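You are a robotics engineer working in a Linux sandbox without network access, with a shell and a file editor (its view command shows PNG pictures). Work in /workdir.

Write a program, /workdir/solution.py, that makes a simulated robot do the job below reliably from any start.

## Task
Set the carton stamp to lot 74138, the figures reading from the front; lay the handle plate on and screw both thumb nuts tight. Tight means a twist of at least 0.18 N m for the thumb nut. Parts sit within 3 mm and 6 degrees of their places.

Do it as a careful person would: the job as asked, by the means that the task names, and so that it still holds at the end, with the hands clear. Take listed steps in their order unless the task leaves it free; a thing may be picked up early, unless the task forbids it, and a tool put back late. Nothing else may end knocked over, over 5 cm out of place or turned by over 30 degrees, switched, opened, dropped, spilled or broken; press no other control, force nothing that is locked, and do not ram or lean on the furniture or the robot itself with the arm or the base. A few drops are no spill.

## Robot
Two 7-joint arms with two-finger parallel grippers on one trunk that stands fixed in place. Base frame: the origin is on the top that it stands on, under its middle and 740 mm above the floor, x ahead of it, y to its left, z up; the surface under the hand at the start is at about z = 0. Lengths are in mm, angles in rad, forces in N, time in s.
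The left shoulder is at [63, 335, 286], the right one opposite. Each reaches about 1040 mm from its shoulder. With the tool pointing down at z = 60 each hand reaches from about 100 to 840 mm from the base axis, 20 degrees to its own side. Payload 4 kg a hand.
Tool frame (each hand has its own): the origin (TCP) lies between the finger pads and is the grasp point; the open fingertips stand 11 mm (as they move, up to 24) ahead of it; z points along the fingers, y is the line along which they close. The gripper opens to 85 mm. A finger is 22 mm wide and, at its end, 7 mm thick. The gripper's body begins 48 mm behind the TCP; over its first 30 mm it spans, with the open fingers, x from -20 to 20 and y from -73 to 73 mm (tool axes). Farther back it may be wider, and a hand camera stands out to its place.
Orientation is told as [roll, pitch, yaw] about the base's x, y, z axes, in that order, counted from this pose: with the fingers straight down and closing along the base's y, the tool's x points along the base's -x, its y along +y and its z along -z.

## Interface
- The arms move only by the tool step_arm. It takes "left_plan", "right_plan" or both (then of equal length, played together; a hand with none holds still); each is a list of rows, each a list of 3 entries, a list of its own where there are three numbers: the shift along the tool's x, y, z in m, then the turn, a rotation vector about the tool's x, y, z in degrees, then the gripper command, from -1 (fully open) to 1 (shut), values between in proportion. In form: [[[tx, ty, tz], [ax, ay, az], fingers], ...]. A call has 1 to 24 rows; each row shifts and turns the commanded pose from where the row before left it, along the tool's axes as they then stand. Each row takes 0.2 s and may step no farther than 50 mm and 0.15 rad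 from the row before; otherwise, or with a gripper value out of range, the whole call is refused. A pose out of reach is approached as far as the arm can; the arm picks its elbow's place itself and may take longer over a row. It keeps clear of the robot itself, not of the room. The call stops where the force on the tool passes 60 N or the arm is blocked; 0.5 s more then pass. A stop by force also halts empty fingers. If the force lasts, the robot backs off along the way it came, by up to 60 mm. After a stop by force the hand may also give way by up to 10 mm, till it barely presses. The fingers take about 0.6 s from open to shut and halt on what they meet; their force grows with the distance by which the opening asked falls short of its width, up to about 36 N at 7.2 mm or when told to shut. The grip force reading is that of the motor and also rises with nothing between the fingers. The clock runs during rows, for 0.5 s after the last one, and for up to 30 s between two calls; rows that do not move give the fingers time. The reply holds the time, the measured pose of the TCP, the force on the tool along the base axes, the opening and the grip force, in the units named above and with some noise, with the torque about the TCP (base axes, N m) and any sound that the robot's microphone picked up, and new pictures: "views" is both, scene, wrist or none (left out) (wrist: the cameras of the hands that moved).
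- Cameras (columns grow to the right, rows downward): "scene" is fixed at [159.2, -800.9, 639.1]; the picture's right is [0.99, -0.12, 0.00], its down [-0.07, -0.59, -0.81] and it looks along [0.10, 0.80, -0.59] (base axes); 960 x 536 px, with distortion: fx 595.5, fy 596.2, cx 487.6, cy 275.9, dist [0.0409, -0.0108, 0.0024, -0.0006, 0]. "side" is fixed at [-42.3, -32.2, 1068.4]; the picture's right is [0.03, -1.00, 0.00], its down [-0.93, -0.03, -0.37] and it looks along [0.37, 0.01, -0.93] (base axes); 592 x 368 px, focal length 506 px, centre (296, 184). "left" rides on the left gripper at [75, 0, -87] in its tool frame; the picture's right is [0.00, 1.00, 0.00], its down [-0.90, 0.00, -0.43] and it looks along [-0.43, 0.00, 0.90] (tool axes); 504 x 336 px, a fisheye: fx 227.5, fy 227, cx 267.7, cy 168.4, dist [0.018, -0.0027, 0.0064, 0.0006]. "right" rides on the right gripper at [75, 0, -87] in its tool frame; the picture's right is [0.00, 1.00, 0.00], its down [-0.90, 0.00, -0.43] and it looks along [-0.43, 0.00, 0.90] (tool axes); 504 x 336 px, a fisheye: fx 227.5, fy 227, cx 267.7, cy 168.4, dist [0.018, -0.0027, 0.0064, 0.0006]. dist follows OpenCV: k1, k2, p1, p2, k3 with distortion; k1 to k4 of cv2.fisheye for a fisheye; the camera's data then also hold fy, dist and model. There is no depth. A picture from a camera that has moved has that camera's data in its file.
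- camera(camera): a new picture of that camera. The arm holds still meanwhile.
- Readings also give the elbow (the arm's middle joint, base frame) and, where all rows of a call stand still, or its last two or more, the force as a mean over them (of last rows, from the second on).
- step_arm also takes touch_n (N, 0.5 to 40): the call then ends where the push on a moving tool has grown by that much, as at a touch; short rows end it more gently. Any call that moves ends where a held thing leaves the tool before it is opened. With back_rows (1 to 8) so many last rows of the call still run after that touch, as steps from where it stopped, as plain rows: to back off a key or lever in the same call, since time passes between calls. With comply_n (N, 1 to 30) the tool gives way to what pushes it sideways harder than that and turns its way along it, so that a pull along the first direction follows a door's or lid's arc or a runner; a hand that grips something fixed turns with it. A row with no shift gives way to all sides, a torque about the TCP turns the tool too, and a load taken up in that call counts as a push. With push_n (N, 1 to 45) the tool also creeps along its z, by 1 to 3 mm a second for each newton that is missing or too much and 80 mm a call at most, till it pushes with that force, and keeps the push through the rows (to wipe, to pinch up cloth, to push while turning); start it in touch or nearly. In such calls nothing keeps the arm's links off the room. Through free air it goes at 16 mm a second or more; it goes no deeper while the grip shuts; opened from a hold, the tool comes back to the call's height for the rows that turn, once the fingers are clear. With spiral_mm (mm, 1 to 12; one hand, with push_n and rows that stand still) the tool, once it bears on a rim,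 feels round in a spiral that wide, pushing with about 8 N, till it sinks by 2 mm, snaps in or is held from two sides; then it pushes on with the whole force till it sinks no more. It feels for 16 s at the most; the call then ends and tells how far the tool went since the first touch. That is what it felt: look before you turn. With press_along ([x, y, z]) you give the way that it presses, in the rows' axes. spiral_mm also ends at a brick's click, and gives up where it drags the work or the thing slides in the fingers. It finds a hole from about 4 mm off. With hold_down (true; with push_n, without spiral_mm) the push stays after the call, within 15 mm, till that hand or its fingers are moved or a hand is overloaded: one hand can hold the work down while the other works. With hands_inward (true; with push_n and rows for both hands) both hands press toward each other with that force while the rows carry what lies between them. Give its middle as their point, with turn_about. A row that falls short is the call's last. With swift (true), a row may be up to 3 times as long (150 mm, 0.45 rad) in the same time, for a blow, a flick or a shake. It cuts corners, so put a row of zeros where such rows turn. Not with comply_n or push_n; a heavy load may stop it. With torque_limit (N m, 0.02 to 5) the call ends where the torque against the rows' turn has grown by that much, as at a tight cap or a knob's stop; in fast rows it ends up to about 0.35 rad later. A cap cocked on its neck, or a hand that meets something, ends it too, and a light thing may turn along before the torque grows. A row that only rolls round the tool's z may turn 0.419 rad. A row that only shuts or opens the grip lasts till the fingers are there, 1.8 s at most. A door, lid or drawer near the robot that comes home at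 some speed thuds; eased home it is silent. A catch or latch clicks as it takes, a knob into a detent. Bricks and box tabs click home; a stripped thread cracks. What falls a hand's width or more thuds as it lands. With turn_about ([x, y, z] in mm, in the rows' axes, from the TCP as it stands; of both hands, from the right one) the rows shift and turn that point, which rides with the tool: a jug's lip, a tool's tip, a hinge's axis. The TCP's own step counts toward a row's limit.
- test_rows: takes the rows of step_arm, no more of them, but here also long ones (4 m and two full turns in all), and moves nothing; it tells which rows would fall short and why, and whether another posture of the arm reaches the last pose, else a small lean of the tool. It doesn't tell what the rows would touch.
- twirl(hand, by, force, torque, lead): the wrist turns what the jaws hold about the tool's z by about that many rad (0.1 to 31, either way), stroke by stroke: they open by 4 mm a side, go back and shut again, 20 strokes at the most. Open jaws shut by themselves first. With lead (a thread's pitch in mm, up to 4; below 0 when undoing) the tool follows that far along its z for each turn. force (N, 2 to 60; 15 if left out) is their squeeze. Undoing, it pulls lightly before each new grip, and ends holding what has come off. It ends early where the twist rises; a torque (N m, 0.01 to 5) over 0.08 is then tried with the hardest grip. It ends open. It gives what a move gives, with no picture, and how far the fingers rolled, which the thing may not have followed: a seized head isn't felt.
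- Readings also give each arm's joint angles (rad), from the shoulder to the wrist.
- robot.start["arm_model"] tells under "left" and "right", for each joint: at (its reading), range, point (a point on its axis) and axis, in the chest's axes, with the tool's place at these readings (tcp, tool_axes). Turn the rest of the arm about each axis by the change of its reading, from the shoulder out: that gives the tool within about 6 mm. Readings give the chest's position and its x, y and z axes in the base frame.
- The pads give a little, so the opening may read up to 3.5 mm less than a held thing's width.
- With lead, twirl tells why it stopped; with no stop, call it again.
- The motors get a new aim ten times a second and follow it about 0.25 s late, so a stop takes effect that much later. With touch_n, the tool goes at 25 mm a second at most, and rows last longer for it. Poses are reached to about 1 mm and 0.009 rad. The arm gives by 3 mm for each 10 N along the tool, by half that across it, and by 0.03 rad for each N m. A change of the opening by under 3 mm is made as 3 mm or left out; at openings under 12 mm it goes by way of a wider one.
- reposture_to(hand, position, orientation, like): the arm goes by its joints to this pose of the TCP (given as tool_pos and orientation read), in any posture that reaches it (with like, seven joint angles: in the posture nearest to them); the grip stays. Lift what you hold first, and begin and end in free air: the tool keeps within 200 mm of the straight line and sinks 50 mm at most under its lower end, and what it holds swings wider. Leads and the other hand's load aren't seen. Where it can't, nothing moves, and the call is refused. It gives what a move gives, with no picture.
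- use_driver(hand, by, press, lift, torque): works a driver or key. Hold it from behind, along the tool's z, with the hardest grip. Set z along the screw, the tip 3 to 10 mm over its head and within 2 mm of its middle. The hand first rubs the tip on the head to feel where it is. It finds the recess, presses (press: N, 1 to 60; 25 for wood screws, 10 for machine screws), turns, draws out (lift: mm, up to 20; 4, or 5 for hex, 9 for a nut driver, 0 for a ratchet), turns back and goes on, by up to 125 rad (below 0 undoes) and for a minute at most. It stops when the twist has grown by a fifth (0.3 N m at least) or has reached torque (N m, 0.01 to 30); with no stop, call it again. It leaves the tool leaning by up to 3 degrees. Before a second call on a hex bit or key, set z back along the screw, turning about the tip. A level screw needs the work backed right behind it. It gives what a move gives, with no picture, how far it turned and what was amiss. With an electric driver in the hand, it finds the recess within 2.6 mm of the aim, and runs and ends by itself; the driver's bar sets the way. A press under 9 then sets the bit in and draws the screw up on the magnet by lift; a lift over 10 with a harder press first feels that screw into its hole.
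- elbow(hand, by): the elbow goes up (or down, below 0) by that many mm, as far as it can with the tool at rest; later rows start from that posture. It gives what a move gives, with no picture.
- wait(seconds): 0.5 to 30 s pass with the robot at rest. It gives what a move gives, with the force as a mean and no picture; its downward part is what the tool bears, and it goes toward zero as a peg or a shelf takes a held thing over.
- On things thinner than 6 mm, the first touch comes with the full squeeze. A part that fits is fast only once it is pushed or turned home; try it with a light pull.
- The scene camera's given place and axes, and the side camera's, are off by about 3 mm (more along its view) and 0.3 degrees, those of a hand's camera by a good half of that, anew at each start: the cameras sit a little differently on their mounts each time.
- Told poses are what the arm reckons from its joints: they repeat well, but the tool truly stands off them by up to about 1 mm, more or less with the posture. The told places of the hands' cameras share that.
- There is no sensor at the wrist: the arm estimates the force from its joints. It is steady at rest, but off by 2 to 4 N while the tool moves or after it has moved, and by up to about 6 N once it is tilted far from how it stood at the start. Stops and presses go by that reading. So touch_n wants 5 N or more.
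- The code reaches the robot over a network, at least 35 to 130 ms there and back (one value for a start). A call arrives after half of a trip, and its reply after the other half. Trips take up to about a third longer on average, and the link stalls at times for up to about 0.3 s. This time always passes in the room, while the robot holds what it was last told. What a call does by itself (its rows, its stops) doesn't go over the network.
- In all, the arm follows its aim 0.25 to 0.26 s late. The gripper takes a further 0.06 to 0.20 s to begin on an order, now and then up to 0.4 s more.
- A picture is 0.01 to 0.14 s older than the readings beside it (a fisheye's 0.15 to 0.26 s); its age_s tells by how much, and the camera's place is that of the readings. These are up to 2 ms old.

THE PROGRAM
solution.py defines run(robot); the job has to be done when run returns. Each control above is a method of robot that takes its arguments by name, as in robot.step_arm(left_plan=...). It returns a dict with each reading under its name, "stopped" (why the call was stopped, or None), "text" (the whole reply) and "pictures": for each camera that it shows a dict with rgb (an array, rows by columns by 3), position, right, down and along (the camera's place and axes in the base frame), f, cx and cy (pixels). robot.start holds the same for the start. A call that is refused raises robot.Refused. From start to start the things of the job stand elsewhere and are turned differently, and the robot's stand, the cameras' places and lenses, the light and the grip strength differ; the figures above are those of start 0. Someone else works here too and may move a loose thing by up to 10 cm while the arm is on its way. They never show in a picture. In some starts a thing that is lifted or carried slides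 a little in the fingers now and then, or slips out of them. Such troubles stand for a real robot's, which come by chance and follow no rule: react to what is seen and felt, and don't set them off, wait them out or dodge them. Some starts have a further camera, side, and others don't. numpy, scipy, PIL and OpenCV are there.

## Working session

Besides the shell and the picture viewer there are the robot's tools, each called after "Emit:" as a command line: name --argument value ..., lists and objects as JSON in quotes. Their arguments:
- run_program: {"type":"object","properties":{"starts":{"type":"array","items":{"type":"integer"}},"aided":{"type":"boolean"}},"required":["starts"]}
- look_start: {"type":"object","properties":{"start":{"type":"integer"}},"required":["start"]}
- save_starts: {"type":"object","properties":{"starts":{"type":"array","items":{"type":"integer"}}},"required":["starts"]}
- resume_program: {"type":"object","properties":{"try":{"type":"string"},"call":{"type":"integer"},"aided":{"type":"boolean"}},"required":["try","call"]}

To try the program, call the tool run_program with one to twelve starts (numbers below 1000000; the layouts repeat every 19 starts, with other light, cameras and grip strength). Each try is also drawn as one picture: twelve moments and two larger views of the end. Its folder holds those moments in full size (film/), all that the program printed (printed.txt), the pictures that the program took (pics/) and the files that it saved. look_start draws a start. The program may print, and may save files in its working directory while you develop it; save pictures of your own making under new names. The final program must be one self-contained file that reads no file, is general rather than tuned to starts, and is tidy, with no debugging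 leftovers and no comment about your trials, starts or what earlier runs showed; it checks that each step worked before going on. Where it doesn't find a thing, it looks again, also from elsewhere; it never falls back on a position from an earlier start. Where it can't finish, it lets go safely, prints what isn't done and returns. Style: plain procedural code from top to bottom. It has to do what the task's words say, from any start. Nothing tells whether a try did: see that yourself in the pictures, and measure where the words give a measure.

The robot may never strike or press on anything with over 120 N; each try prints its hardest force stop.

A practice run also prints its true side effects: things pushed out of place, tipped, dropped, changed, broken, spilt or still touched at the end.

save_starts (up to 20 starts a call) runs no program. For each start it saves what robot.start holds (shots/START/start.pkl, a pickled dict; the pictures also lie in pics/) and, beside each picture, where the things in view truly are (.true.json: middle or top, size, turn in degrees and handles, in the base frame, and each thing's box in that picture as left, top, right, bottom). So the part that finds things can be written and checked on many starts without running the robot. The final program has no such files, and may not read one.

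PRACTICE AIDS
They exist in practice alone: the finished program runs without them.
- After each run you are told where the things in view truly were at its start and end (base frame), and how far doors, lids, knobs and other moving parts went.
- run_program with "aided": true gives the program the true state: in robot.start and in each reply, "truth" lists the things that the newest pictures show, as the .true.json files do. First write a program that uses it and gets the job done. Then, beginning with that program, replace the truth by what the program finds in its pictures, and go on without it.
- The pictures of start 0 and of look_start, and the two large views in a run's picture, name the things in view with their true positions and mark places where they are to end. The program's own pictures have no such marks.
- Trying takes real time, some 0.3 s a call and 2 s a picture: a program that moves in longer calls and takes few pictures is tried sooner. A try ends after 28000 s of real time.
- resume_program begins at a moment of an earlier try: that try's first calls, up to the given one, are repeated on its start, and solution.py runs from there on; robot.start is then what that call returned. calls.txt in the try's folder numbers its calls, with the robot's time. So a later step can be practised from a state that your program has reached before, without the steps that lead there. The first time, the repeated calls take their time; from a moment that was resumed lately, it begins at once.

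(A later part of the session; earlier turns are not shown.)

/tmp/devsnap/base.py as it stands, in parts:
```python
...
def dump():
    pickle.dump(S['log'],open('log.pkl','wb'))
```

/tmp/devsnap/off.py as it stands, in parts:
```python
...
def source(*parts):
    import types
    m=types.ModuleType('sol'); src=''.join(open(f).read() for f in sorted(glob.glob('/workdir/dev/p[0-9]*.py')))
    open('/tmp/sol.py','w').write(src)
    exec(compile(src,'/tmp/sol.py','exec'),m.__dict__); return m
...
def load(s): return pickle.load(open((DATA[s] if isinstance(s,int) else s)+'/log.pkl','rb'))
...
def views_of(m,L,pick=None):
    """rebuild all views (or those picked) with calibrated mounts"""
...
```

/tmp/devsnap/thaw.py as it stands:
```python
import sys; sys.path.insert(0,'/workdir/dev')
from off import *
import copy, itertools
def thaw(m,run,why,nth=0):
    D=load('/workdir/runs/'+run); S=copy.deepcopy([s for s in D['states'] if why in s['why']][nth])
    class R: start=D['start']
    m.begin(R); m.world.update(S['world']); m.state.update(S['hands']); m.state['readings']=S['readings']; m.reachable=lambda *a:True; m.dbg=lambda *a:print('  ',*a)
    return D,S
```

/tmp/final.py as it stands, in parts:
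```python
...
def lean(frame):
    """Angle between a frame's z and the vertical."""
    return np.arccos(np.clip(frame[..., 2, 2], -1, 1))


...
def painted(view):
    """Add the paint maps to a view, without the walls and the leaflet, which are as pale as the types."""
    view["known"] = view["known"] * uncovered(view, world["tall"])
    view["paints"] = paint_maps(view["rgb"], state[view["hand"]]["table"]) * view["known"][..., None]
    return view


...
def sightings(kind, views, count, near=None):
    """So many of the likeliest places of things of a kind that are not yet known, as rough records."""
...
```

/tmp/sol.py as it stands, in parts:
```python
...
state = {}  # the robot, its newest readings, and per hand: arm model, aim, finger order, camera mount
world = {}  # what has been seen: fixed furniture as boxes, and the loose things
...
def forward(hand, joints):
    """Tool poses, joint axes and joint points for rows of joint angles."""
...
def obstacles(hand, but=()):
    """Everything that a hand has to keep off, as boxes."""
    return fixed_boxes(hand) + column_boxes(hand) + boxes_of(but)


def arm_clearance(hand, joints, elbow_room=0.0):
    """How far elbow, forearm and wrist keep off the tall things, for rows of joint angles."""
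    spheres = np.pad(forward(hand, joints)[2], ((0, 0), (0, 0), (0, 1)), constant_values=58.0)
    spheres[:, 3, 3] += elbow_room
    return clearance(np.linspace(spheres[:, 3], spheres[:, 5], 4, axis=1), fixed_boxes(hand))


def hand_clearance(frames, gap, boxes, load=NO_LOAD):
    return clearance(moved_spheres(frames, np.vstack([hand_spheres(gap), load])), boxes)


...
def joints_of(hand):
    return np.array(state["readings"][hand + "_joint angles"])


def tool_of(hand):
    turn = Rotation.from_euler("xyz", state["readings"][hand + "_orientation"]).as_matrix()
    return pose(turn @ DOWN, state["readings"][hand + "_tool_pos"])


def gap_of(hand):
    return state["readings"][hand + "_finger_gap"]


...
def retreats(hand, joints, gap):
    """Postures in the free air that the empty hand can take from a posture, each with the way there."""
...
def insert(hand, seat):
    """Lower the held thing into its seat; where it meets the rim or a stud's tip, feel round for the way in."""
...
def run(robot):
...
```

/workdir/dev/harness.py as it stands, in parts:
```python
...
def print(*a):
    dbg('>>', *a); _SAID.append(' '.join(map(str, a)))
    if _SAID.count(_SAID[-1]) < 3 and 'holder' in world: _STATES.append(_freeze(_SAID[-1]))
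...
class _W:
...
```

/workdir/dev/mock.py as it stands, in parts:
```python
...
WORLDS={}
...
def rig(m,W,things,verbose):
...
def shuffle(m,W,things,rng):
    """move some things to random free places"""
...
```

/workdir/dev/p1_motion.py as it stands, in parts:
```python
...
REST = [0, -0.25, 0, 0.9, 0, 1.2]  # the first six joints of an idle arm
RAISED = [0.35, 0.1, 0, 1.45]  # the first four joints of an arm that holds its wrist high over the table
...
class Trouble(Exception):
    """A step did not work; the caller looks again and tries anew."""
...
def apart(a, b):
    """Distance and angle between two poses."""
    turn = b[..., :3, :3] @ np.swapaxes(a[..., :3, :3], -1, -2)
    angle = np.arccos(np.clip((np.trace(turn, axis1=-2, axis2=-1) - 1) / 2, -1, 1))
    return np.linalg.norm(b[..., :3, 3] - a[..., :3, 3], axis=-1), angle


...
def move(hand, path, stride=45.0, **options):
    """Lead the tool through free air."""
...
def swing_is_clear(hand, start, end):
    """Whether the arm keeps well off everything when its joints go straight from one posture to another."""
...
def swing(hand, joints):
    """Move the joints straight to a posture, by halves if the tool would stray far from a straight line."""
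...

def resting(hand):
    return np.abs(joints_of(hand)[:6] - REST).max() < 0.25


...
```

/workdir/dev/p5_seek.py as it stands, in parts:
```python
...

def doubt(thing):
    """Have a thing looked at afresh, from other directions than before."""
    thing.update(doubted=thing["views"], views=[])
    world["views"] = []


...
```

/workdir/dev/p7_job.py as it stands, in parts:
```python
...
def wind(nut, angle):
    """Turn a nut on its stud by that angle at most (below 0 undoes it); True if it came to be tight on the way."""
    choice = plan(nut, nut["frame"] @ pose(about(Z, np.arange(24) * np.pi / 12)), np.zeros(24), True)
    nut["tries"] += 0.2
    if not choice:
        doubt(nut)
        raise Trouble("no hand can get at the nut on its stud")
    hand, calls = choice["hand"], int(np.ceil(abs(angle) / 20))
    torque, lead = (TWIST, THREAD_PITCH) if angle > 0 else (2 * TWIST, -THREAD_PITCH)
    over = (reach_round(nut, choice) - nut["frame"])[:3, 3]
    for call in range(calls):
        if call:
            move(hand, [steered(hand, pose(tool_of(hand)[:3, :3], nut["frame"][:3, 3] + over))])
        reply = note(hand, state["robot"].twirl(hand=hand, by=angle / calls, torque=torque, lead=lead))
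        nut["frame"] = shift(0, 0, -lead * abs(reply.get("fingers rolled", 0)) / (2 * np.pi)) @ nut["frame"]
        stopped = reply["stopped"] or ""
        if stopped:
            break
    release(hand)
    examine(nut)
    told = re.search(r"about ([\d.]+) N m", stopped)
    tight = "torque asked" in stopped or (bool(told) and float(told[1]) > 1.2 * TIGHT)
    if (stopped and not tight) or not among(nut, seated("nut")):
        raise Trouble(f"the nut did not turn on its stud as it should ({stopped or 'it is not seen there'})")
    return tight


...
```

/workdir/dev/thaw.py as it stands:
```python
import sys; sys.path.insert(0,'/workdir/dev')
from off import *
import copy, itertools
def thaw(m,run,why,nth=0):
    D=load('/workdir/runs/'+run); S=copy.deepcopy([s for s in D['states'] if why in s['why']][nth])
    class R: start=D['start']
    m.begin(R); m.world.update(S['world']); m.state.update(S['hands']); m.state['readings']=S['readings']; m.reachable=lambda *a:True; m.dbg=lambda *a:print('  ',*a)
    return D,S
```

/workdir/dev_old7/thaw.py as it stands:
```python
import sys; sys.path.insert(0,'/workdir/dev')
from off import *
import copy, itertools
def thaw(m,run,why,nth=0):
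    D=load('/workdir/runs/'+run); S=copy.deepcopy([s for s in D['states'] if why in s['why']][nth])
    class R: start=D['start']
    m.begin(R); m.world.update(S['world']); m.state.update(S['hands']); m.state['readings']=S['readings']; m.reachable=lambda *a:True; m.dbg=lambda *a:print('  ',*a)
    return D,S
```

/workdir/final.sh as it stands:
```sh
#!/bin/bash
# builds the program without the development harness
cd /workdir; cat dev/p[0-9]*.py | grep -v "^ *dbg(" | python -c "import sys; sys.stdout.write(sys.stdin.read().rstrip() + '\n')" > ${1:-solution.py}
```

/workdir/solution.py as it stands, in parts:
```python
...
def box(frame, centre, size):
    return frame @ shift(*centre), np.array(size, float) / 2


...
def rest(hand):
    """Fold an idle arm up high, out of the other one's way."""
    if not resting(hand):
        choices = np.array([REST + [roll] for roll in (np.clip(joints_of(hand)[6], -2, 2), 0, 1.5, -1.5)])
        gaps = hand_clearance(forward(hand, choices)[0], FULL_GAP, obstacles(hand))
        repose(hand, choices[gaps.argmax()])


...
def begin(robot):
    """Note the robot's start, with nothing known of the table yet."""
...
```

```bash
cd /workdir; sed -n 1,20p dev/mock.py | cut -c1-200; sed -n 95,125p dev/mock.py | cut -c1-260
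```

```text
"""kinematic mock of the robot with true perception: tests planning and job logic only"""
import sys,time,copy,traceback; sys.path.insert(0,'/workdir/dev')
from off import *
from scipy.spatial.transform import Rotation
WORLDS={}
for i in (0,1,2): WORLDS.update(pickle.load(open(f'/workdir/dev/worlds{i}.pkl','rb')))
class Refused(Exception): pass
class Mock:
    Refused=Refused
    def __init__(s,m,W,things):
        s.m=m; s.W=W; s.start=dict(W['start']); s.start['pictures']={h:None for h in m.HANDS}
        s.q={h:np.array(s.start[h+'_joint angles']) for h in m.HANDS}; s.gap={h:85.3 for h in m.HANDS}; s.t=0; s.things=things; s.held={}; s.n=dict(swing=0,snap=0,step=0); s.min=99; s.notes=[]
    def tool(s,h): return s.m.forward(h,s.q[h])[0][0]
    def reply(s,stopped=None,text=''):
        r=dict(stopped=stopped,text=text,time=s.t,pictures={h:None for h in s.m.HANDS})
        for h in s.m.HANDS:
            T=s.tool(h); r[h+'_tool_pos']=T[:3,3].tolist(); r[h+'_orientation']=Rotation.from_matrix(T[:3,:3]@s.m.DOWN).as_euler('xyz').tolist()
            r[h+'_joint angles']=s.q[h].tolist(); r[h+'_finger_gap']=s.gap[h]; r[h+'_contact_force']=[0,0,0]
        return r
    def walk(s,h,rows,do):
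    m.showing=showing; m.shows_well=lambda v,p,kind,but=():np.linalg.norm(v['camera'][:3,3]-p)<m.LOOK_DISTANCE[kind]+65 and bool(showing([v],p))
    m.read_figure=lambda F,v:(near('type',F[:3,3])['figure'] if m.lean(F)<.9 else None,F)
    def align(shape,F,views,*a,**k):
        h=views[0]['hand']
        return (R.held[h][0]['frame'].copy() if h in R.held and shape is m.SHAPES[R.held[h][0]['kind']] else F.copy()),.6
    m.align=align
    return R
def shuffle(m,W,things,rng):
    """move some things to random free places"""
    for t in things:
        if rng.random()<0.75 and (t['kind']!='type' or t['figure'] in m.LOT):
            for _ in range(60):
                F=t['frame'].copy(); F[:2,3]+=rng.uniform(-75,75,2)
                turn=m.levelled(F)[:3,:3] if t['kind']!='type' else m.about([m.X,m.Y][rng.integers(2)],rng.choice([0,1,1,2,3])*np.pi/2)
                if t['kind']=='nut': turn=np.eye(3)
                F[:3,:3]=m.about(m.Z,rng.uniform(0,7))@turn; F[2,3]-=m.lowest(m.SHAPES[t['kind']],F)
                B=W['world']['tall']+W['world']['low']+m.stand_boxes()+[m.box(np.eye(4),(60,y,50),(110,110,100)) for y in(330,-330)]+[b for u in things if u is not t for b in m.thing_boxes(u)]
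                P=m.carry(F,m.SHAPES[t['kind']]['edges'][:,:3])
                if min(m.box_distance(P,*b).min() for b in B)>2 and F[0,3]>120 and min(np.hypot(F[0,3]-60,abs(F[1,3])-330),999)>105: t['frame']=F; break
if __name__=='__main__':
    verbose='-v' in sys.argv
    for a in [a for a in sys.argv[1:] if a[0]!='-']:
        s,seed=(list(map(int,a.split(':')))+[0])[:2]
        m=source(); W=WORLDS[s]; things=copy.deepcopy(W['things'])
        if seed: shuffle(m,W,things,np.random.default_rng(seed*100+s))
        R=rig(m,W,things,verbose); t0=time.time()
        try: m.run(R); res='ran'
        except m.Trouble as e: res='TROUBLE '+str(e)
        except Exception: res=traceback.format_exc()
        import collections
        print(a,res,'done',sum(bool(t.get('done')) for t in things),f'sim{R.t:.0f} cpu{time.time()-t0:.0f} sw{R.n["swing"]}',' | '.join(f'{k[:46]}'+f' x{n}'*(n>1) for k,n in list(collections.Counter(R.notes).items())[-6:] if 'stamp is set' not in k),flush=True
```

```bash
cd /workdir; export OMP_NUM_THREADS=1; mkdir -p /tmp/old && sed "s#/workdir/dev/p#/workdir/dev_old7/p#; s#/tmp/sol.py#/tmp/sol_old.py#g" dev/off.py > /tmp/old/off.py; sed "s#sys.path.insert(0,'/workdir/dev')#sys.path.insert(0,'/tmp/old')#" dev/mock.py > /tmp/old/mock.py; (python /tmp/old/mock.py 12:1 | cut -c1-300 &  python dev/mock.py 12:1 -v > /tmp/m12.txt; wait); grep -n "no way\|staging\|direct\|missing\|no camera" /tmp/m12.txt | cut -c1-200 | head -40; tail -1 /tmp/m12.txt
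```

```text
12:1 ran done 8 sim942 cpu64 sw21 
12:   direct type 7 right 1.4 45.7
20:   direct type 4 right 1.8 45.7
28:   staging type right 11.1 2.4 6 39.6 19.6 [ 400.   -380.      9.65] 90.0 [30. 60.]
31:   staging type right 5.4 1.2 1 45.7 25.7 [ 420.  -240.    19.4] 0.0 [45. 45.]
34:   direct type 8 right 1.4 45.7
42:   staging type right 10.2 4.6 1 58.8 38.8 [ 440.   -240.     12.85] 90.0 [60. 30.]
45:   staging type right 3.8 1.1 1 45.7 25.7 [ 400.  -380.    19.4] 0.0 [30. 60.]
48:   direct type 1 right 1.7 45.7
56:   staging type left 4.9 0.7 1 39.3 19.3 [ 440.  -240.    19.4] 0.0 [30. 60.]
59:   direct type 3 left 1.1 45.7
60:   >> the left arm finds no way to another posture
61:   direct type 3 left 2.0 45.7
62:   >> the left arm finds no way to another posture
63:   direct type 3 left 1.5 45.7
64:   >> the left arm finds no way to another posture
65:   direct type 3 left 3.3 45.7
66:   >> the left arm finds no way to another posture
67:   direct type 3 left 2.2 45.7
68:   >> the left arm finds no way to another posture
69:   >> a type is missing; looking over the table again
74:   direct type 3 right 0.5 45.7
82:   staging plate right 2.0 0.7 1 52.0 32.0 [ 420. -240.   32.] 0.0 [30. 30.]
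85:   direct plate None right 0.4 52.0
93:   direct nut None right 0.8 47.8
103:   direct nut None right 1.1 47.8
119:12:1 ran done 8 sim1001 cpu84 sw21 the left arm finds no way to another posture x5 | a type is missing; looking over the table agai
12:1 ran done 8 sim1001 cpu84 sw21 the left arm finds no way to another posture x5 | a type is missing; looking over the table agai
```

```bash
cd /workdir; cat > /tmp/t26.py <<'EOF'
import sys; sys.path.insert(0,'/workdir/dev')
from mock import *
m=source(); W=WORLDS[12]; things=copy.deepcopy(W['things']); shuffle(m,W,things,np.random.default_rng(112))
R=rig(m,W,things,False)
sw=m.swings_to
def swings_to(hand,joints,first):
    try: return sw(hand,joints,first)
    except m.Trouble:
        j=m.joints_of(hand); print('from',j,m.tool_of(hand)[:3,3],'to',joints,m.forward(hand,joints)[0][0,:3,3],m.gap_of(hand), 'other',m.joints_of('right'))
        print([ (a,w[-1][:3,3]) for a,w in m.retreats(hand,j,m.gap_of(hand))])
        print([ (a,w[-1][:3,3]) for a,w in m.retreats(hand,joints,m.gap_of(hand))])
        ac=m.arm_clearance
        def spy(h,J,room=0.):
            g=ac(h,J,room); print('   ',g.round(),np.round(room),ac(h,J).round()); return g
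        m.arm_clearance=spy
        list(m.retreats(hand,j,m.gap_of(hand)))
        print('--'); list(m.retreats(hand,joints,m.gap_of(hand)))
        sys.exit()
m.swings_to=swings_to
m.run(R)
EOF
OMP_NUM_THREADS=1 python /tmp/t26.py 2>&1 | cut -c1-250 | head -60
```

```text
from [ 0.72  0.99 -0.54  1.13 -2.64 -1.14  1.88] [ 410.33 -170.88   80.45] to [ 0.99  1.11  0.02  0.66 -0.02  1.37  1.12] [ 440.   -240.    100.84] 45.7 other [ 0.   -0.25  0.    0.9   0.    1.2  -1.41]
[(array([ 0.72,  0.9 , -0.58,  1.02, -2.69, -1.34,  1.92]), array([ 410.33, -170.88,  170.  ])), (array([ 0.75,  0.85, -0.59,  0.82, -2.71, -1.57,  1.97]), array([ 410.33, -170.88,  260.  ])), (array([ 0.59,  0.73, -0.62,  1.28, -2.72, -1.26,  1.93])
[(array([ 0.99,  1.08,  0.02,  0.51, -0.02,  1.55,  1.12]), array([ 440., -240.,  170.])), (array([ 0.94,  0.78,  0.01,  1.03, -0.01,  1.33,  1.16]), array([ 415.  , -155.25,  200.  ])), (array([ 0.88,  0.53,  0.01,  1.29, -0.  ,  1.32,  1.22]), arra
    [30. 30. 30. 30. 30.] [0. 0. 1. 3. 4.] [30. 30. 30. 30. 30.]
    [30. 30. 30. 30. 30. 30.] [0. 0. 2. 4. 5. 5.] [30. 30. 30. 30. 30. 30.]
    [30. 30. 30. 30. 30. 30.] [0. 0. 1. 3. 6. 8.] [30. 30. 30. 30. 30. 30.]
    [30. 30. 30. 30. 30. 30. 30. 30.] [ 0.  0.  1.  4.  6.  9. 12. 15.] [30. 30. 30. 30. 30. 30. 30. 30.]
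    [30. 30. 30. 30. 30. 30. 30. 30.] [ 0.  0.  2.  4.  6.  9. 12. 15.] [30. 30. 30. 30. 30. 30. 30. 30.]
    [30. 30. 30. 30. 30. 30. 30. 30. 30. 30. 30.] [ 0.  0.  1.  4.  7. 10. 13. 17. 20. 23. 24.] [30. 30. 30. 30. 30. 30. 30. 30. 30. 30. 30.]
--
    [30. 30. 30. 30. 30.] [0. 0. 0. 0. 0.] [30. 30. 30. 30. 30.]
    [30. 30. 30. 30. 30. 30.] [0. 0. 0. 0. 1. 2.] [30. 30. 30. 30. 30. 30.]
    [30. 30. 30. 30. 30. 30.] [0. 0. 0. 0. 1. 1.] [30. 30. 30. 30. 30. 30.]
    [30. 30. 30. 30. 30. 30. 30. 30. 30.] [0. 0. 0. 0. 1. 1. 1. 2. 2.] [30. 30. 30. 30. 30. 30. 30. 30. 30.]
    [30. 30. 30. 30. 30. 30. 30. 30. 30.] [0. 0. 0. 0. 0. 1. 1. 1. 2.] [30. 30. 30. 30. 30. 30. 30. 30. 30.]
    [30. 30. 30. 30. 30. 30. 30. 30. 30. 30. 30. 30. 30.] [0. 0. 0. 1. 1. 1. 2. 2. 2. 2. 1. 0. 2.] [30. 30. 30. 30. 30. 30. 30. 30. 30. 30. 30. 30. 30.]
```

```bash
cd /workdir; cat > /tmp/t26.py <<'EOF'
import sys; sys.path.insert(0,'/workdir/dev')
from mock import *
m=source(); W=WORLDS[12]; things=copy.deepcopy(W['things']); shuffle(m,W,things,np.random.default_rng(112))
R=rig(m,W,things,False)
sw=m.swings_to
def swings_to(hand,joints,first):
    try: return sw(hand,joints,first)
    except m.Trouble:
        pickle.dump((dict(m.world,views=[],things=[dict(t,views=[]) for t in m.world['things']]),{h:m.state[h] for h in m.HANDS},m.state['readings'],hand,joints),open('/tmp/sw.pkl','wb'))
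        sys.exit()
m.swings_to=swings_to
m.run(R)
EOF
OMP_NUM_THREADS=1 python /tmp/t26.py 2>&1 | cut -c1-250 | head; cat > /tmp/t27.py <<'EOF'
import sys; sys.path.insert(0,'/workdir/dev')
from off import *
m=source(); w,h,r,hand,joints=pickle.load(open('/tmp/sw.pkl','rb')); m.world.update(w); m.state.update(h); m.state['readings']=r
sc=m.swing_is_clear; seen=set()
def spy(hand,a,b):
    ok=sc(hand,a,b); key=tuple(np.r_[a,b].round(2))
    if key not in seen:
        seen.add(key)
        J=np.linspace(a,b,60); T=m.forward(hand,J)[0]; g=m.hand_clearance(T,85,m.obstacles(hand)); k=g.argmin()
        print(ok,a,b,g.min().round(),T[k,:3,3].round(),m.arm_clearance(hand,J).min().round(),T[:,2,3].min().round())
    return ok
m.swing_is_clear=spy
try: m.swings_to(hand,joints,0)
except m.Trouble as e: print(e)
EOF
python /tmp/t27.py | tail -45
```

```text
False [ 0.75  0.85 -0.59  0.82 -2.71 -1.57  1.97] [0.35 0.1  0.   1.45 0.   1.3  1.69] -64.0 [ 679. -193.  652.] 30.0 260.0
False [ 0.59  0.73 -0.62  1.28 -2.72 -1.26  1.93] [0.35 0.1  0.   1.45 0.   1.3  1.52] -52.0 [ 668. -168.  504.] 30.0 200.0
False [ 0.59  0.73 -0.62  1.28 -2.72 -1.26  1.93] [0.35 0.1  0.   1.45 0.   1.3  1.54] -52.0 [ 668. -168.  504.] 30.0 200.0
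False [ 0.59  0.73 -0.62  1.28 -2.72 -1.26  1.93] [0.35 0.1  0.   1.45 0.   1.3  1.57] -52.0 [ 668. -168.  504.] 30.0 200.0
False [ 0.59  0.73 -0.62  1.28 -2.72 -1.26  1.93] [0.35 0.1  0.   1.45 0.   1.3  1.67] -53.0 [ 668. -168.  504.] 30.0 200.0
False [ 0.45  0.54 -0.68  1.41 -2.8  -1.31  2.  ] [0.35 0.1  0.   1.45 0.   1.3  1.56] -50.0 [ 661. -100.  514.] 30.0 260.0
False [ 0.45  0.54 -0.68  1.41 -2.8  -1.31  2.  ] [0.35 0.1  0.   1.45 0.   1.3  1.58] -50.0 [ 651. -122.  567.] 30.0 260.0
False [ 0.45  0.54 -0.68  1.41 -2.8  -1.31  2.  ] [0.35 0.1  0.   1.45 0.   1.3  1.61] -50.0 [ 655. -118.  559.] 30.0 260.0
False [ 0.45  0.54 -0.68  1.41 -2.8  -1.31  2.  ] [0.35 0.1  0.   1.45 0.   1.3  1.7 ] -50.0 [657. -91. 487.] 30.0 260.0
False [ 0.45  0.54 -0.68  1.41 -2.8  -1.31  2.  ] [0.35 0.1  0.   1.45 0.   1.3  1.71] -50.0 [ 661. -100.  515.] 30.0 260.0
False [ 0.06  0.2  -0.76  1.62 -3.   -1.38  2.3 ] [0.35 0.1  0.   1.45 0.   1.3  1.71] -48.0 [656.  31. 603.] 30.0 330.0
False [ 0.06  0.2  -0.76  1.62 -3.   -1.38  2.3 ] [0.35 0.1  0.   1.45 0.   1.3  1.73] -48.0 [656.  31. 603.] 30.0 330.0
False [ 0.06  0.2  -0.76  1.62 -3.   -1.38  2.3 ] [0.35 0.1  0.   1.45 0.   1.3  1.76] -48.0 [656.  31. 603.] 30.0 330.0
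False [ 0.06  0.2  -0.76  1.62 -3.   -1.38  2.3 ] [0.35 0.1  0.   1.45 0.   1.3  1.86] -48.0 [656.  31. 603.] 30.0 330.0
False [ 0.72  0.9  -0.58  1.02 -2.69 -1.34  1.92] [ 0.35  0.1   0.    1.45 -2.69 -1.34  1.92] 11.0 [517.  -8. 286.] 30.0 170.0
True [ 0.75  0.85 -0.59  0.82 -2.71 -1.57  1.97] [ 0.35  0.1   0.    1.45 -2.71 -1.57  1.97] 30.0 [ 410. -171.  260.] 30.0 260.0
False [ 0.35  0.1   0.    1.45 -2.71 -1.57  1.97] [ 0.35  0.1   0.    1.45 -0.02  1.55  1.12] -50.0 [697. 143. 722.] 30.0 402.0
False [ 0.35  0.1   0.    1.45 -2.71 -1.57  1.97] [ 0.35  0.1   0.    1.45 -0.01  1.33  1.16] -50.0 [698. 262. 689.] 30.0 412.0
False [ 0.35  0.1   0.    1.45 -2.71 -1.57  1.97] [ 0.35  0.1   0.    1.45 -0.    1.32  1.22] -50.0 [698. 264. 689.] 30.0 413.0
False [ 0.35  0.1   0.    1.45 -2.71 -1.57  1.97] [ 0.35  0.1   0.    1.45 -0.    1.37  1.41] -50.0 [677.  81. 710.] 30.0 409.0
True [ 0.59  0.73 -0.62  1.28 -2.72 -1.26  1.93] [ 0.35  0.1   0.    1.45 -2.72 -1.26  1.93] 26.0 [499.  33. 295.] 30.0 200.0
False [ 0.35  0.1   0.    1.45 -2.72 -1.26  1.93] [ 0.35  0.1   0.    1.45 -0.02  1.55  1.12] -50.0 [695. 136. 716.] 30.0 402.0
False [ 0.35  0.1   0.    1.45 -2.72 -1.26  1.93] [ 0.35  0.1   0.    1.45 -0.01  1.33  1.16] -50.0 [696. 137. 720.] 30.0 412.0
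False [ 0.35  0.1   0.    1.45 -2.72 -1.26  1.93] [ 0.35  0.1   0.    1.45 -0.    1.32  1.22] -50.0 [696. 138. 720.] 30.0 413.0
False [ 0.35  0.1   0.    1.45 -2.72 -1.26  1.93] [ 0.35  0.1   0.    1.45 -0.    1.37  1.41] -50.0 [697. 145. 718.] 30.0 409.0
True [ 0.45  0.54 -0.68  1.41 -2.8  -1.31  2.  ] [ 0.35  0.1   0.    1.45 -2.8  -1.31  2.  ] 30.0 [375. -36. 260.] 30.0 260.0
False [ 0.35  0.1   0.    1.45 -2.8  -1.31  2.  ] [ 0.35  0.1   0.    1.45 -0.02  1.55  1.12] -50.0 [697. 144. 713.] 30.0 402.0
False [ 0.35  0.1   0.    1.45 -2.8  -1.31  2.  ] [ 0.35  0.1   0.    1.45 -0.01  1.33  1.16] -50.0 [697. 145. 718.] 30.0 412.0
False [ 0.35  0.1   0.    1.45 -2.8  -1.31  2.  ] [ 0.35  0.1   0.    1.45 -0.    1.32  1.22] -50.0 [698. 146. 718.] 30.0 413.0
False [ 0.35  0.1   0.    1.45 -2.8  -1.31  2.  ] [ 0.35  0.1   0.    1.45 -0.    1.37  1.41] -50.0 [696. 139. 718.] 30.0 409.0
True [ 0.06  0.2  -0.76  1.62 -3.   -1.38  2.3 ] [ 0.35  0.1   0.    1.45 -3.   -1.38  2.3 ] 30.0 [340.  99. 330.] 30.0 330.0
False [ 0.35  0.1   0.    1.45 -3.   -1.38  2.3 ] [ 0.35  0.1   0.    1.45 -0.02  1.55  1.12] -50.0 [696. 141. 711.] 30.0 402.0
False [ 0.35  0.1   0.    1.45 -3.   -1.38  2.3 ] [ 0.35  0.1   0.    1.45 -0.01  1.33  1.16] -50.0 [697. 142. 715.] 30.0 412.0
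False [ 0.35  0.1   0.    1.45 -3.   -1.38  2.3 ] [ 0.35  0.1   0.    1.45 -0.    1.32  1.22] -50.0 [697. 143. 715.] 30.0 412.0
False [ 0.35  0.1   0.    1.45 -3.   -1.38  2.3 ] [ 0.35  0.1   0.    1.45 -0.    1.37  1.41] -50.0 [696. 137. 716.] 30.0 409.0
False [ 0.72  0.9  -0.58  1.02 -2.69 -1.34  1.92] [ 0.   -0.25  0.    0.9  -2.69 -1.34  1.92] -14.0 [614. 132. 549.] 30.0 170.0
False [ 0.75  0.85 -0.59  0.82 -2.71 -1.57  1.97] [ 0.   -0.25  0.    0.9  -2.71 -1.57  1.97] -11.0 [370. 458. 774.] 30.0 260.0
False [ 0.59  0.73 -0.62  1.28 -2.72 -1.26  1.93] [ 0.   -0.25  0.    0.9  -2.72 -1.26  1.93] -3.0 [417. 449. 855.] 30.0 200.0
False [ 0.45  0.54 -0.68  1.41 -2.8  -1.31  2.  ] [ 0.   -0.25  0.    0.9  -2.8  -1.31  2.  ] 10.0 [419. 429. 837.] 30.0 260.0
True [ 0.06  0.2  -0.76  1.62 -3.   -1.38  2.3 ] [ 0.   -0.25  0.    0.9  -3.   -1.38  2.3 ] 30.0 [340.  99. 330.] 30.0 330.0
False [ 0.   -0.25  0.    0.9  -3.   -1.38  2.3 ] [ 0.   -0.25  0.    0.9  -0.02  1.55  1.12] -26.0 [ 400.  477. 1040.] 30.0 761.0
False [ 0.   -0.25  0.    0.9  -3.   -1.38  2.3 ] [ 0.   -0.25  0.    0.9  -0.01  1.33  1.16] -34.0 [ 394.  485. 1044.] 30.0 809.0
False [ 0.   -0.25  0.    0.9  -3.   -1.38  2.3 ] [ 0.   -0.25  0.    0.9  -0.    1.32  1.22] -35.0 [ 394.  486. 1043.] 30.0 809.0
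False [ 0.   -0.25  0.    0.9  -3.   -1.38  2.3 ] [ 0.   -0.25  0.    0.9  -0.    1.37  1.41] -33.0 [ 394.  483. 1046.] 30.0 809.0
the left arm finds no way to another posture
```

```bash
cd /workdir; python - <<'EOF'
p='dev/p1_motion.py'; s=open(p).read()
old=s[s.index('def swings_to('):s.index('def resting(')]
new='''def detours(start, end):
    """Lists of postures by which the arm may swing from one posture to another, the shortest first."""
    one, two, straighter = start[4:], end[4:], np.array([1, 0.25, 1])
    return [[], [np.r_[RAISED, 0, 1.3, (one[2] + two[2]) / 2]],
            [np.r_[RAISED, wrist] for wrist in (one, two)], [np.r_[REST[:4], wrist] for wrist in (one, two)],
            [np.r_[REST[:4], wrist] for wrist in (one, one * straighter, two * straighter, two)]]


def swings_to(hand, joints, first):
    """A retreat, and the postures to swing through from there toward a new one; the given detour is tried first."""
    starts = list(retreats(hand, joints_of(hand), gap_of(hand))) or [(joints_of(hand), state[hand]["aim"][None])]
    pairs = list(itertools.product(starts, retreats(hand, joints, gap_of(hand))))
    for detour, ((start, way), (end, _)) in itertools.product(np.roll(range(5), -first), pairs):
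        stops = [start, *detours(start, end)[detour], end]
        if all(swing_is_clear(hand, a, b) for a, b in zip(stops, stops[1:])):
            return way, stops[1:]
    raise Trouble(f"the {hand} arm finds no way to another posture")


def repose(hand, joints):
    """Take another posture by way of the free air above the table."""
    for first in range(5):
        way, stops = swings_to(hand, joints, first)
        if apart(way[-1], state[hand]["aim"])[0] > 10:
            move(hand, way)
        if all(swing(hand, stop) for stop in stops):
            return
    raise Trouble(f"the {hand} arm does not swing to another posture")


'''
s=s.replace(old,new); open(p,'w').write(s)
EOF
python /tmp/t27.py | tail -8; cat dev/resume.py mkres.sh
```

```text
True [ 0.   -0.25  0.    0.9  -0.02  0.39  1.12] [ 0.   -0.25  0.    0.9  -0.02  1.55  1.12] 30.0 [ 412.  326. 1101.] 30.0 761.0
False [ 0.   -0.25  0.    0.9  -0.02  1.55  1.12] [ 0.99  1.08  0.02  0.51 -0.02  1.55  1.12] -4.0 [581.  -5. 483.] 30.0 170.0
True [ 0.   -0.25  0.    0.9  -3.   -0.34  2.3 ] [ 0.   -0.25  0.    0.9  -0.01  0.33  1.16] 30.0 [ 405.  344. 1113.] 30.0 1113.0
True [ 0.   -0.25  0.    0.9  -0.01  0.33  1.16] [ 0.   -0.25  0.    0.9  -0.01  1.33  1.16] 30.0 [ 403.  328. 1116.] 30.0 821.0
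False [ 0.   -0.25  0.    0.9  -0.01  1.33  1.16] [ 0.94  0.78  0.01  1.03 -0.01  1.33  1.16] 13.0 [574.  72. 544.] 30.0 200.0
True [ 0.   -0.25  0.    0.9  -3.   -0.34  2.3 ] [ 0.   -0.25  0.    0.9  -0.    0.33  1.22] 30.0 [ 405.  344. 1113.] 30.0 1113.0
True [ 0.   -0.25  0.    0.9  -0.    0.33  1.22] [ 0.   -0.25  0.    0.9  -0.    1.32  1.22] 30.0 [ 403.  328. 1116.] 30.0 824.0
True [ 0.   -0.25  0.    0.9  -0.    1.32  1.22] [ 0.88  0.53  0.01  1.29 -0.    1.32  1.22] 30.0 [431. 328. 824.] 30.0 260.0


def _resume(robot, folder, call):
    D = _pk.load(open(f'/workdir/runs/{folder}/log.pkl', 'rb'))
    S = [s for s in D['states'] if s['call'] == call][0]
    state.update(robot=robot, readings=robot.start, random=np.random.default_rng(0), surveys=0)
    world.update(S['world']); state.update(S['hands']); world.setdefault('moved', False)
    for t in world['things']:
        t['views'] = [None] * len(t['views'])
    dbg('time', robot.start['time'], S['readings']['time'], joints_of('left') - S['readings']['left_joint angles'], joints_of('right') - S['readings']['right_joint angles'])
def _near(kind, *p):
    return min(things_of(kind), key=lambda t: np.linalg.norm(t['frame'][:2, 3] - p))
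#!/bin/sh
# usage: mkres.sh test.py -- builds a solution.py that resumes from a saved state
cd /workdir && cat dev/p[0-9]*.py dev/harness.py dev/resume.py $1 > solution.py && python3 -c "import ast;ast.parse(open('/workdir/solution.py').read())"
```

```bash
cd /workdir; cat > /tmp/test_flip.py <<'EOF'


def run(robot):
    robot = _W(robot)
    begin(robot)
    world["tall"] = [box(np.eye(4), (733, 0, 500), (100, 3000, 3000)), box(np.eye(4), (0, 632, 500), (3000, 100, 3000))]
    rest("right"); rest("left")
    for hand, s in (("left", 1), ("right", -1)):
        a = np.r_[REST[:4], 0.0, 1.3, 1.2 * s]; b = np.r_[REST[:4], -3.0 * s, -1.38, 2.3 * s]
        for p, q in ((a, b), (b, a)):
            for stop in detours(p, q)[4]:
                _bi.print(hand, stop, swing_is_clear(hand, joints_of(hand), stop), swing(hand, stop), joints_of(hand))
        rest(hand)
EOF
cat dev/p[0-9]*.py dev/harness.py /tmp/test_flip.py > solution.py
```

```text
(no output)
```

Emit:
run_program --starts '[12]' --aided true

```text
start 12: the program ran to its end; ended at 93 s after 18 calls; force stops 0; side effects: none; picture: runs/019_start12/film.png
truly, at the start (base frame, mm): figure seven type middle [334.0, 238.0, 10.0], turned 135.0 degrees; figure four type middle [311.0, 159.0, 20.0], turned -49.0 degrees; figure one type middle [302.0, 350.0, 20.0], turned -14.0 degrees; figure three type middle [180.0, 407.0, 13.0], turned 2.0 degrees; figure eight type middle [198.0, 160.0, 31.0], turned -90.0 degrees; handle plate middle [196.0, -403.0, 40.0], turned -69.0 degrees; thumb nut middle [266.0, -196.0, 13.0], turned -106.0 degrees; thumb nut middle [318.0, -260.0, 16.0], turned 108.0 degrees; stamp leaflet middle [479.0, 88.0, 133.0], turned -82.0 degrees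; figure zero type middle [268.0, 310.0, 31.0], turned -90.0 degrees; type holder middle [248.0, -20.0, 41.0], turned -90.0 degrees; setting cradle middle [248.0, -20.0, 12.0], turned -90.0 degrees; figure two type middle [268.0, 160.0, 31.0], turned -90.0 degrees; figure five type middle [198.0, 260.0, 31.0], turned -90.0 degrees; type rack middle [233.0, 235.0, 11.0], turned -90.0 degrees
truly, at the end (base frame, mm): figure seven type middle [334.0, 238.0, 10.0], turned 135.0 degrees; figure four type middle [311.0, 159.0, 20.0], turned -49.0 degrees; figure one type middle [302.0, 350.0, 20.0], turned -14.0 degrees; figure three type middle [180.0, 407.0, 13.0], turned 2.0 degrees; figure eight type middle [198.0, 160.0, 31.0], turned -90.0 degrees; handle plate middle [196.0, -403.0, 40.0], turned -69.0 degrees; thumb nut middle [266.0, -196.0, 13.0], turned -106.0 degrees; thumb nut middle [318.0, -260.0, 16.0], turned 108.0 degrees
left [ 0.   -0.25  0.    0.9   0.    1.3   1.2 ] True True [ 0.02 -0.25  0.01  0.89  0.02  1.31  1.18]
left [ 0.   -0.25  0.    0.9   0.    0.33  1.2 ] True True [ 0.02 -0.25  0.    0.9   0.06  0.33  1.15]
left [ 0.   -0.25  0.    0.9  -3.   -0.34  2.3 ] True True [ 0.11 -0.25  0.04  0.91 -2.82 -0.35  2.18]
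left [ 0.   -0.25  0.    0.9  -3.   -1.38  2.3 ] True True [ 0.11 -0.26  0.04  0.91 -2.94 -1.38  2.27]
left [ 0.   -0.25  0.    0.9  -3.   -1.38  2.3 ] True True [ 0.11 -0.25  0.04  0.9  -2.94 -1.38  2.27]
left [ 0.   -0.25  0.    0.9  -3.   -0.34  2.3 ] True True [ 0.08 -0.25  0.03  0.9  -2.87 -0.35  2.21]
left [ 0.   -0.25  0.    0.9   0.    0.33  1.2 ] True True [-0.   -0.25 -0.    0.9   0.01  0.32  1.19]
left [ 0.   -0.25  0.    0.9   0.    1.3   1.2 ] True True [ 0.03 -0.25  0.01  0.91  0.02  1.29  1.19]
right [ 0.   -0.25  0.    0.9   0.    1.3  -1.2 ] True True [-0.04 -0.25 -0.01  0.9  -0.02  1.3  -1.19]
right [ 0.   -0.25  0.    0.9   0.    0.33 -1.2 ] True True [-0.   -0.25 -0.    0.9  -0.01  0.33 -1.2 ]
right [ 0.   -0.25  0.    0.9   3.   -0.34 -2.3 ] True True [-0.1  -0.25 -0.04  0.9   2.86 -0.35 -2.22]
right [ 0.   -0.25  0.    0.9   3.   -1.38 -2.3 ] True True [-0.11 -0.25 -0.03  0.9   2.93 -1.38 -2.26]
right [ 0.   -0.25  0.    0.9   3.   -1.38 -2.3 ] True True [-0.11 -0.25 -0.03  0.9   2.93 -1.38 -2.26]
right [ 0.   -0.25  0.    0.9   3.   -0.34 -2.3 ] True True [-0.1  -0.25 -0.04  0.9   2.85 -0.36 -2.21]
right [ 0.   -0.25  0.    0.9   0.    0.33 -1.2 ] True True [ 0.03 -0.25  0.01  0.91  0.04  0.32 -1.22]
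right [ 0.   -0.25  0.    0.9   0.    1.3  -1.2 ] True True [ 0.01 -0.26  0.    0.91  0.01  1.29 -1.2 ]
```

```bash
cd /workdir; ./final.sh /tmp/final.py; python /tmp/unused.py; awk 'length>120' /tmp/final.py | head; grep -n "dbg\|truth\|open(" /tmp/final.py; wc /tmp/final.py; python - <<'EOF'
import sys; sys.path.insert(0,'dev')
from thaw import *
m=source(); D=load('/workdir/runs/018_start105'); S=copy.deepcopy(D['states'][17])
m.dbg=lambda *a:None
for lo,hi in [(345,420),(444,520),(640,652)]:
    es=views_of(m,D,lambda i,e:lo<=e['call']<=hi and (e['tag']=='overview' or lo>600)); m.world.update(S['world']); V=[m.painted(e['v']) for e in es]
    print([(t['frame'][:3,3].round(),round(t['score'],2),round(np.degrees(m.lean(t['frame'])))) for t in m.sightings('type',V,3)])
    for e in D['log']: e.pop('v',None)
EOF
```

```text
unused top ['run']
lathe UNDEFINED {'x', 'y'}
paint_score shadows {'doubt'}
2126 lines
  2125  13765 107809 /tmp/final.py
[(array([ 248., -148.,   26.]), np.float64(0.8), 0), (array([191., 125.,  29.]), np.float64(0.53), 129), (array([ 457., -369.,   13.]), np.float64(0.39), 90)]
[(array([ 248., -149.,   26.]), np.float64(1.17), 0), (array([ 443., -369.,   19.]), np.float64(0.51), 0)]
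[(array([ 233., -215.,   23.]), np.float64(0.83), 158), (array([ 248., -148.,   26.]), np.float64(0.74), 0), (array([ 292., -452.,   38.]), np.float64(0.54), 104)]
```

```bash
cd /workdir; sed -i 's/def doubt(thing)/def distrust(thing)/' dev/p5_seek.py; sed -i 's/ doubt(thing)/ distrust(thing)/; s/ doubt(nut)/ distrust(nut)/' dev/p7_job.py; ./final.sh /tmp/final.py; python /tmp/unused.py; grep -n "distrust" /tmp/final.py; ./final.sh; cmp solution.py /tmp/final.py; cp -r dev dev_old8
```

```text
unused top ['run']
lathe UNDEFINED {'x', 'y'}
2126 lines
1477:def distrust(thing):
2004:        distrust(thing)
2032:        distrust(nut)
```

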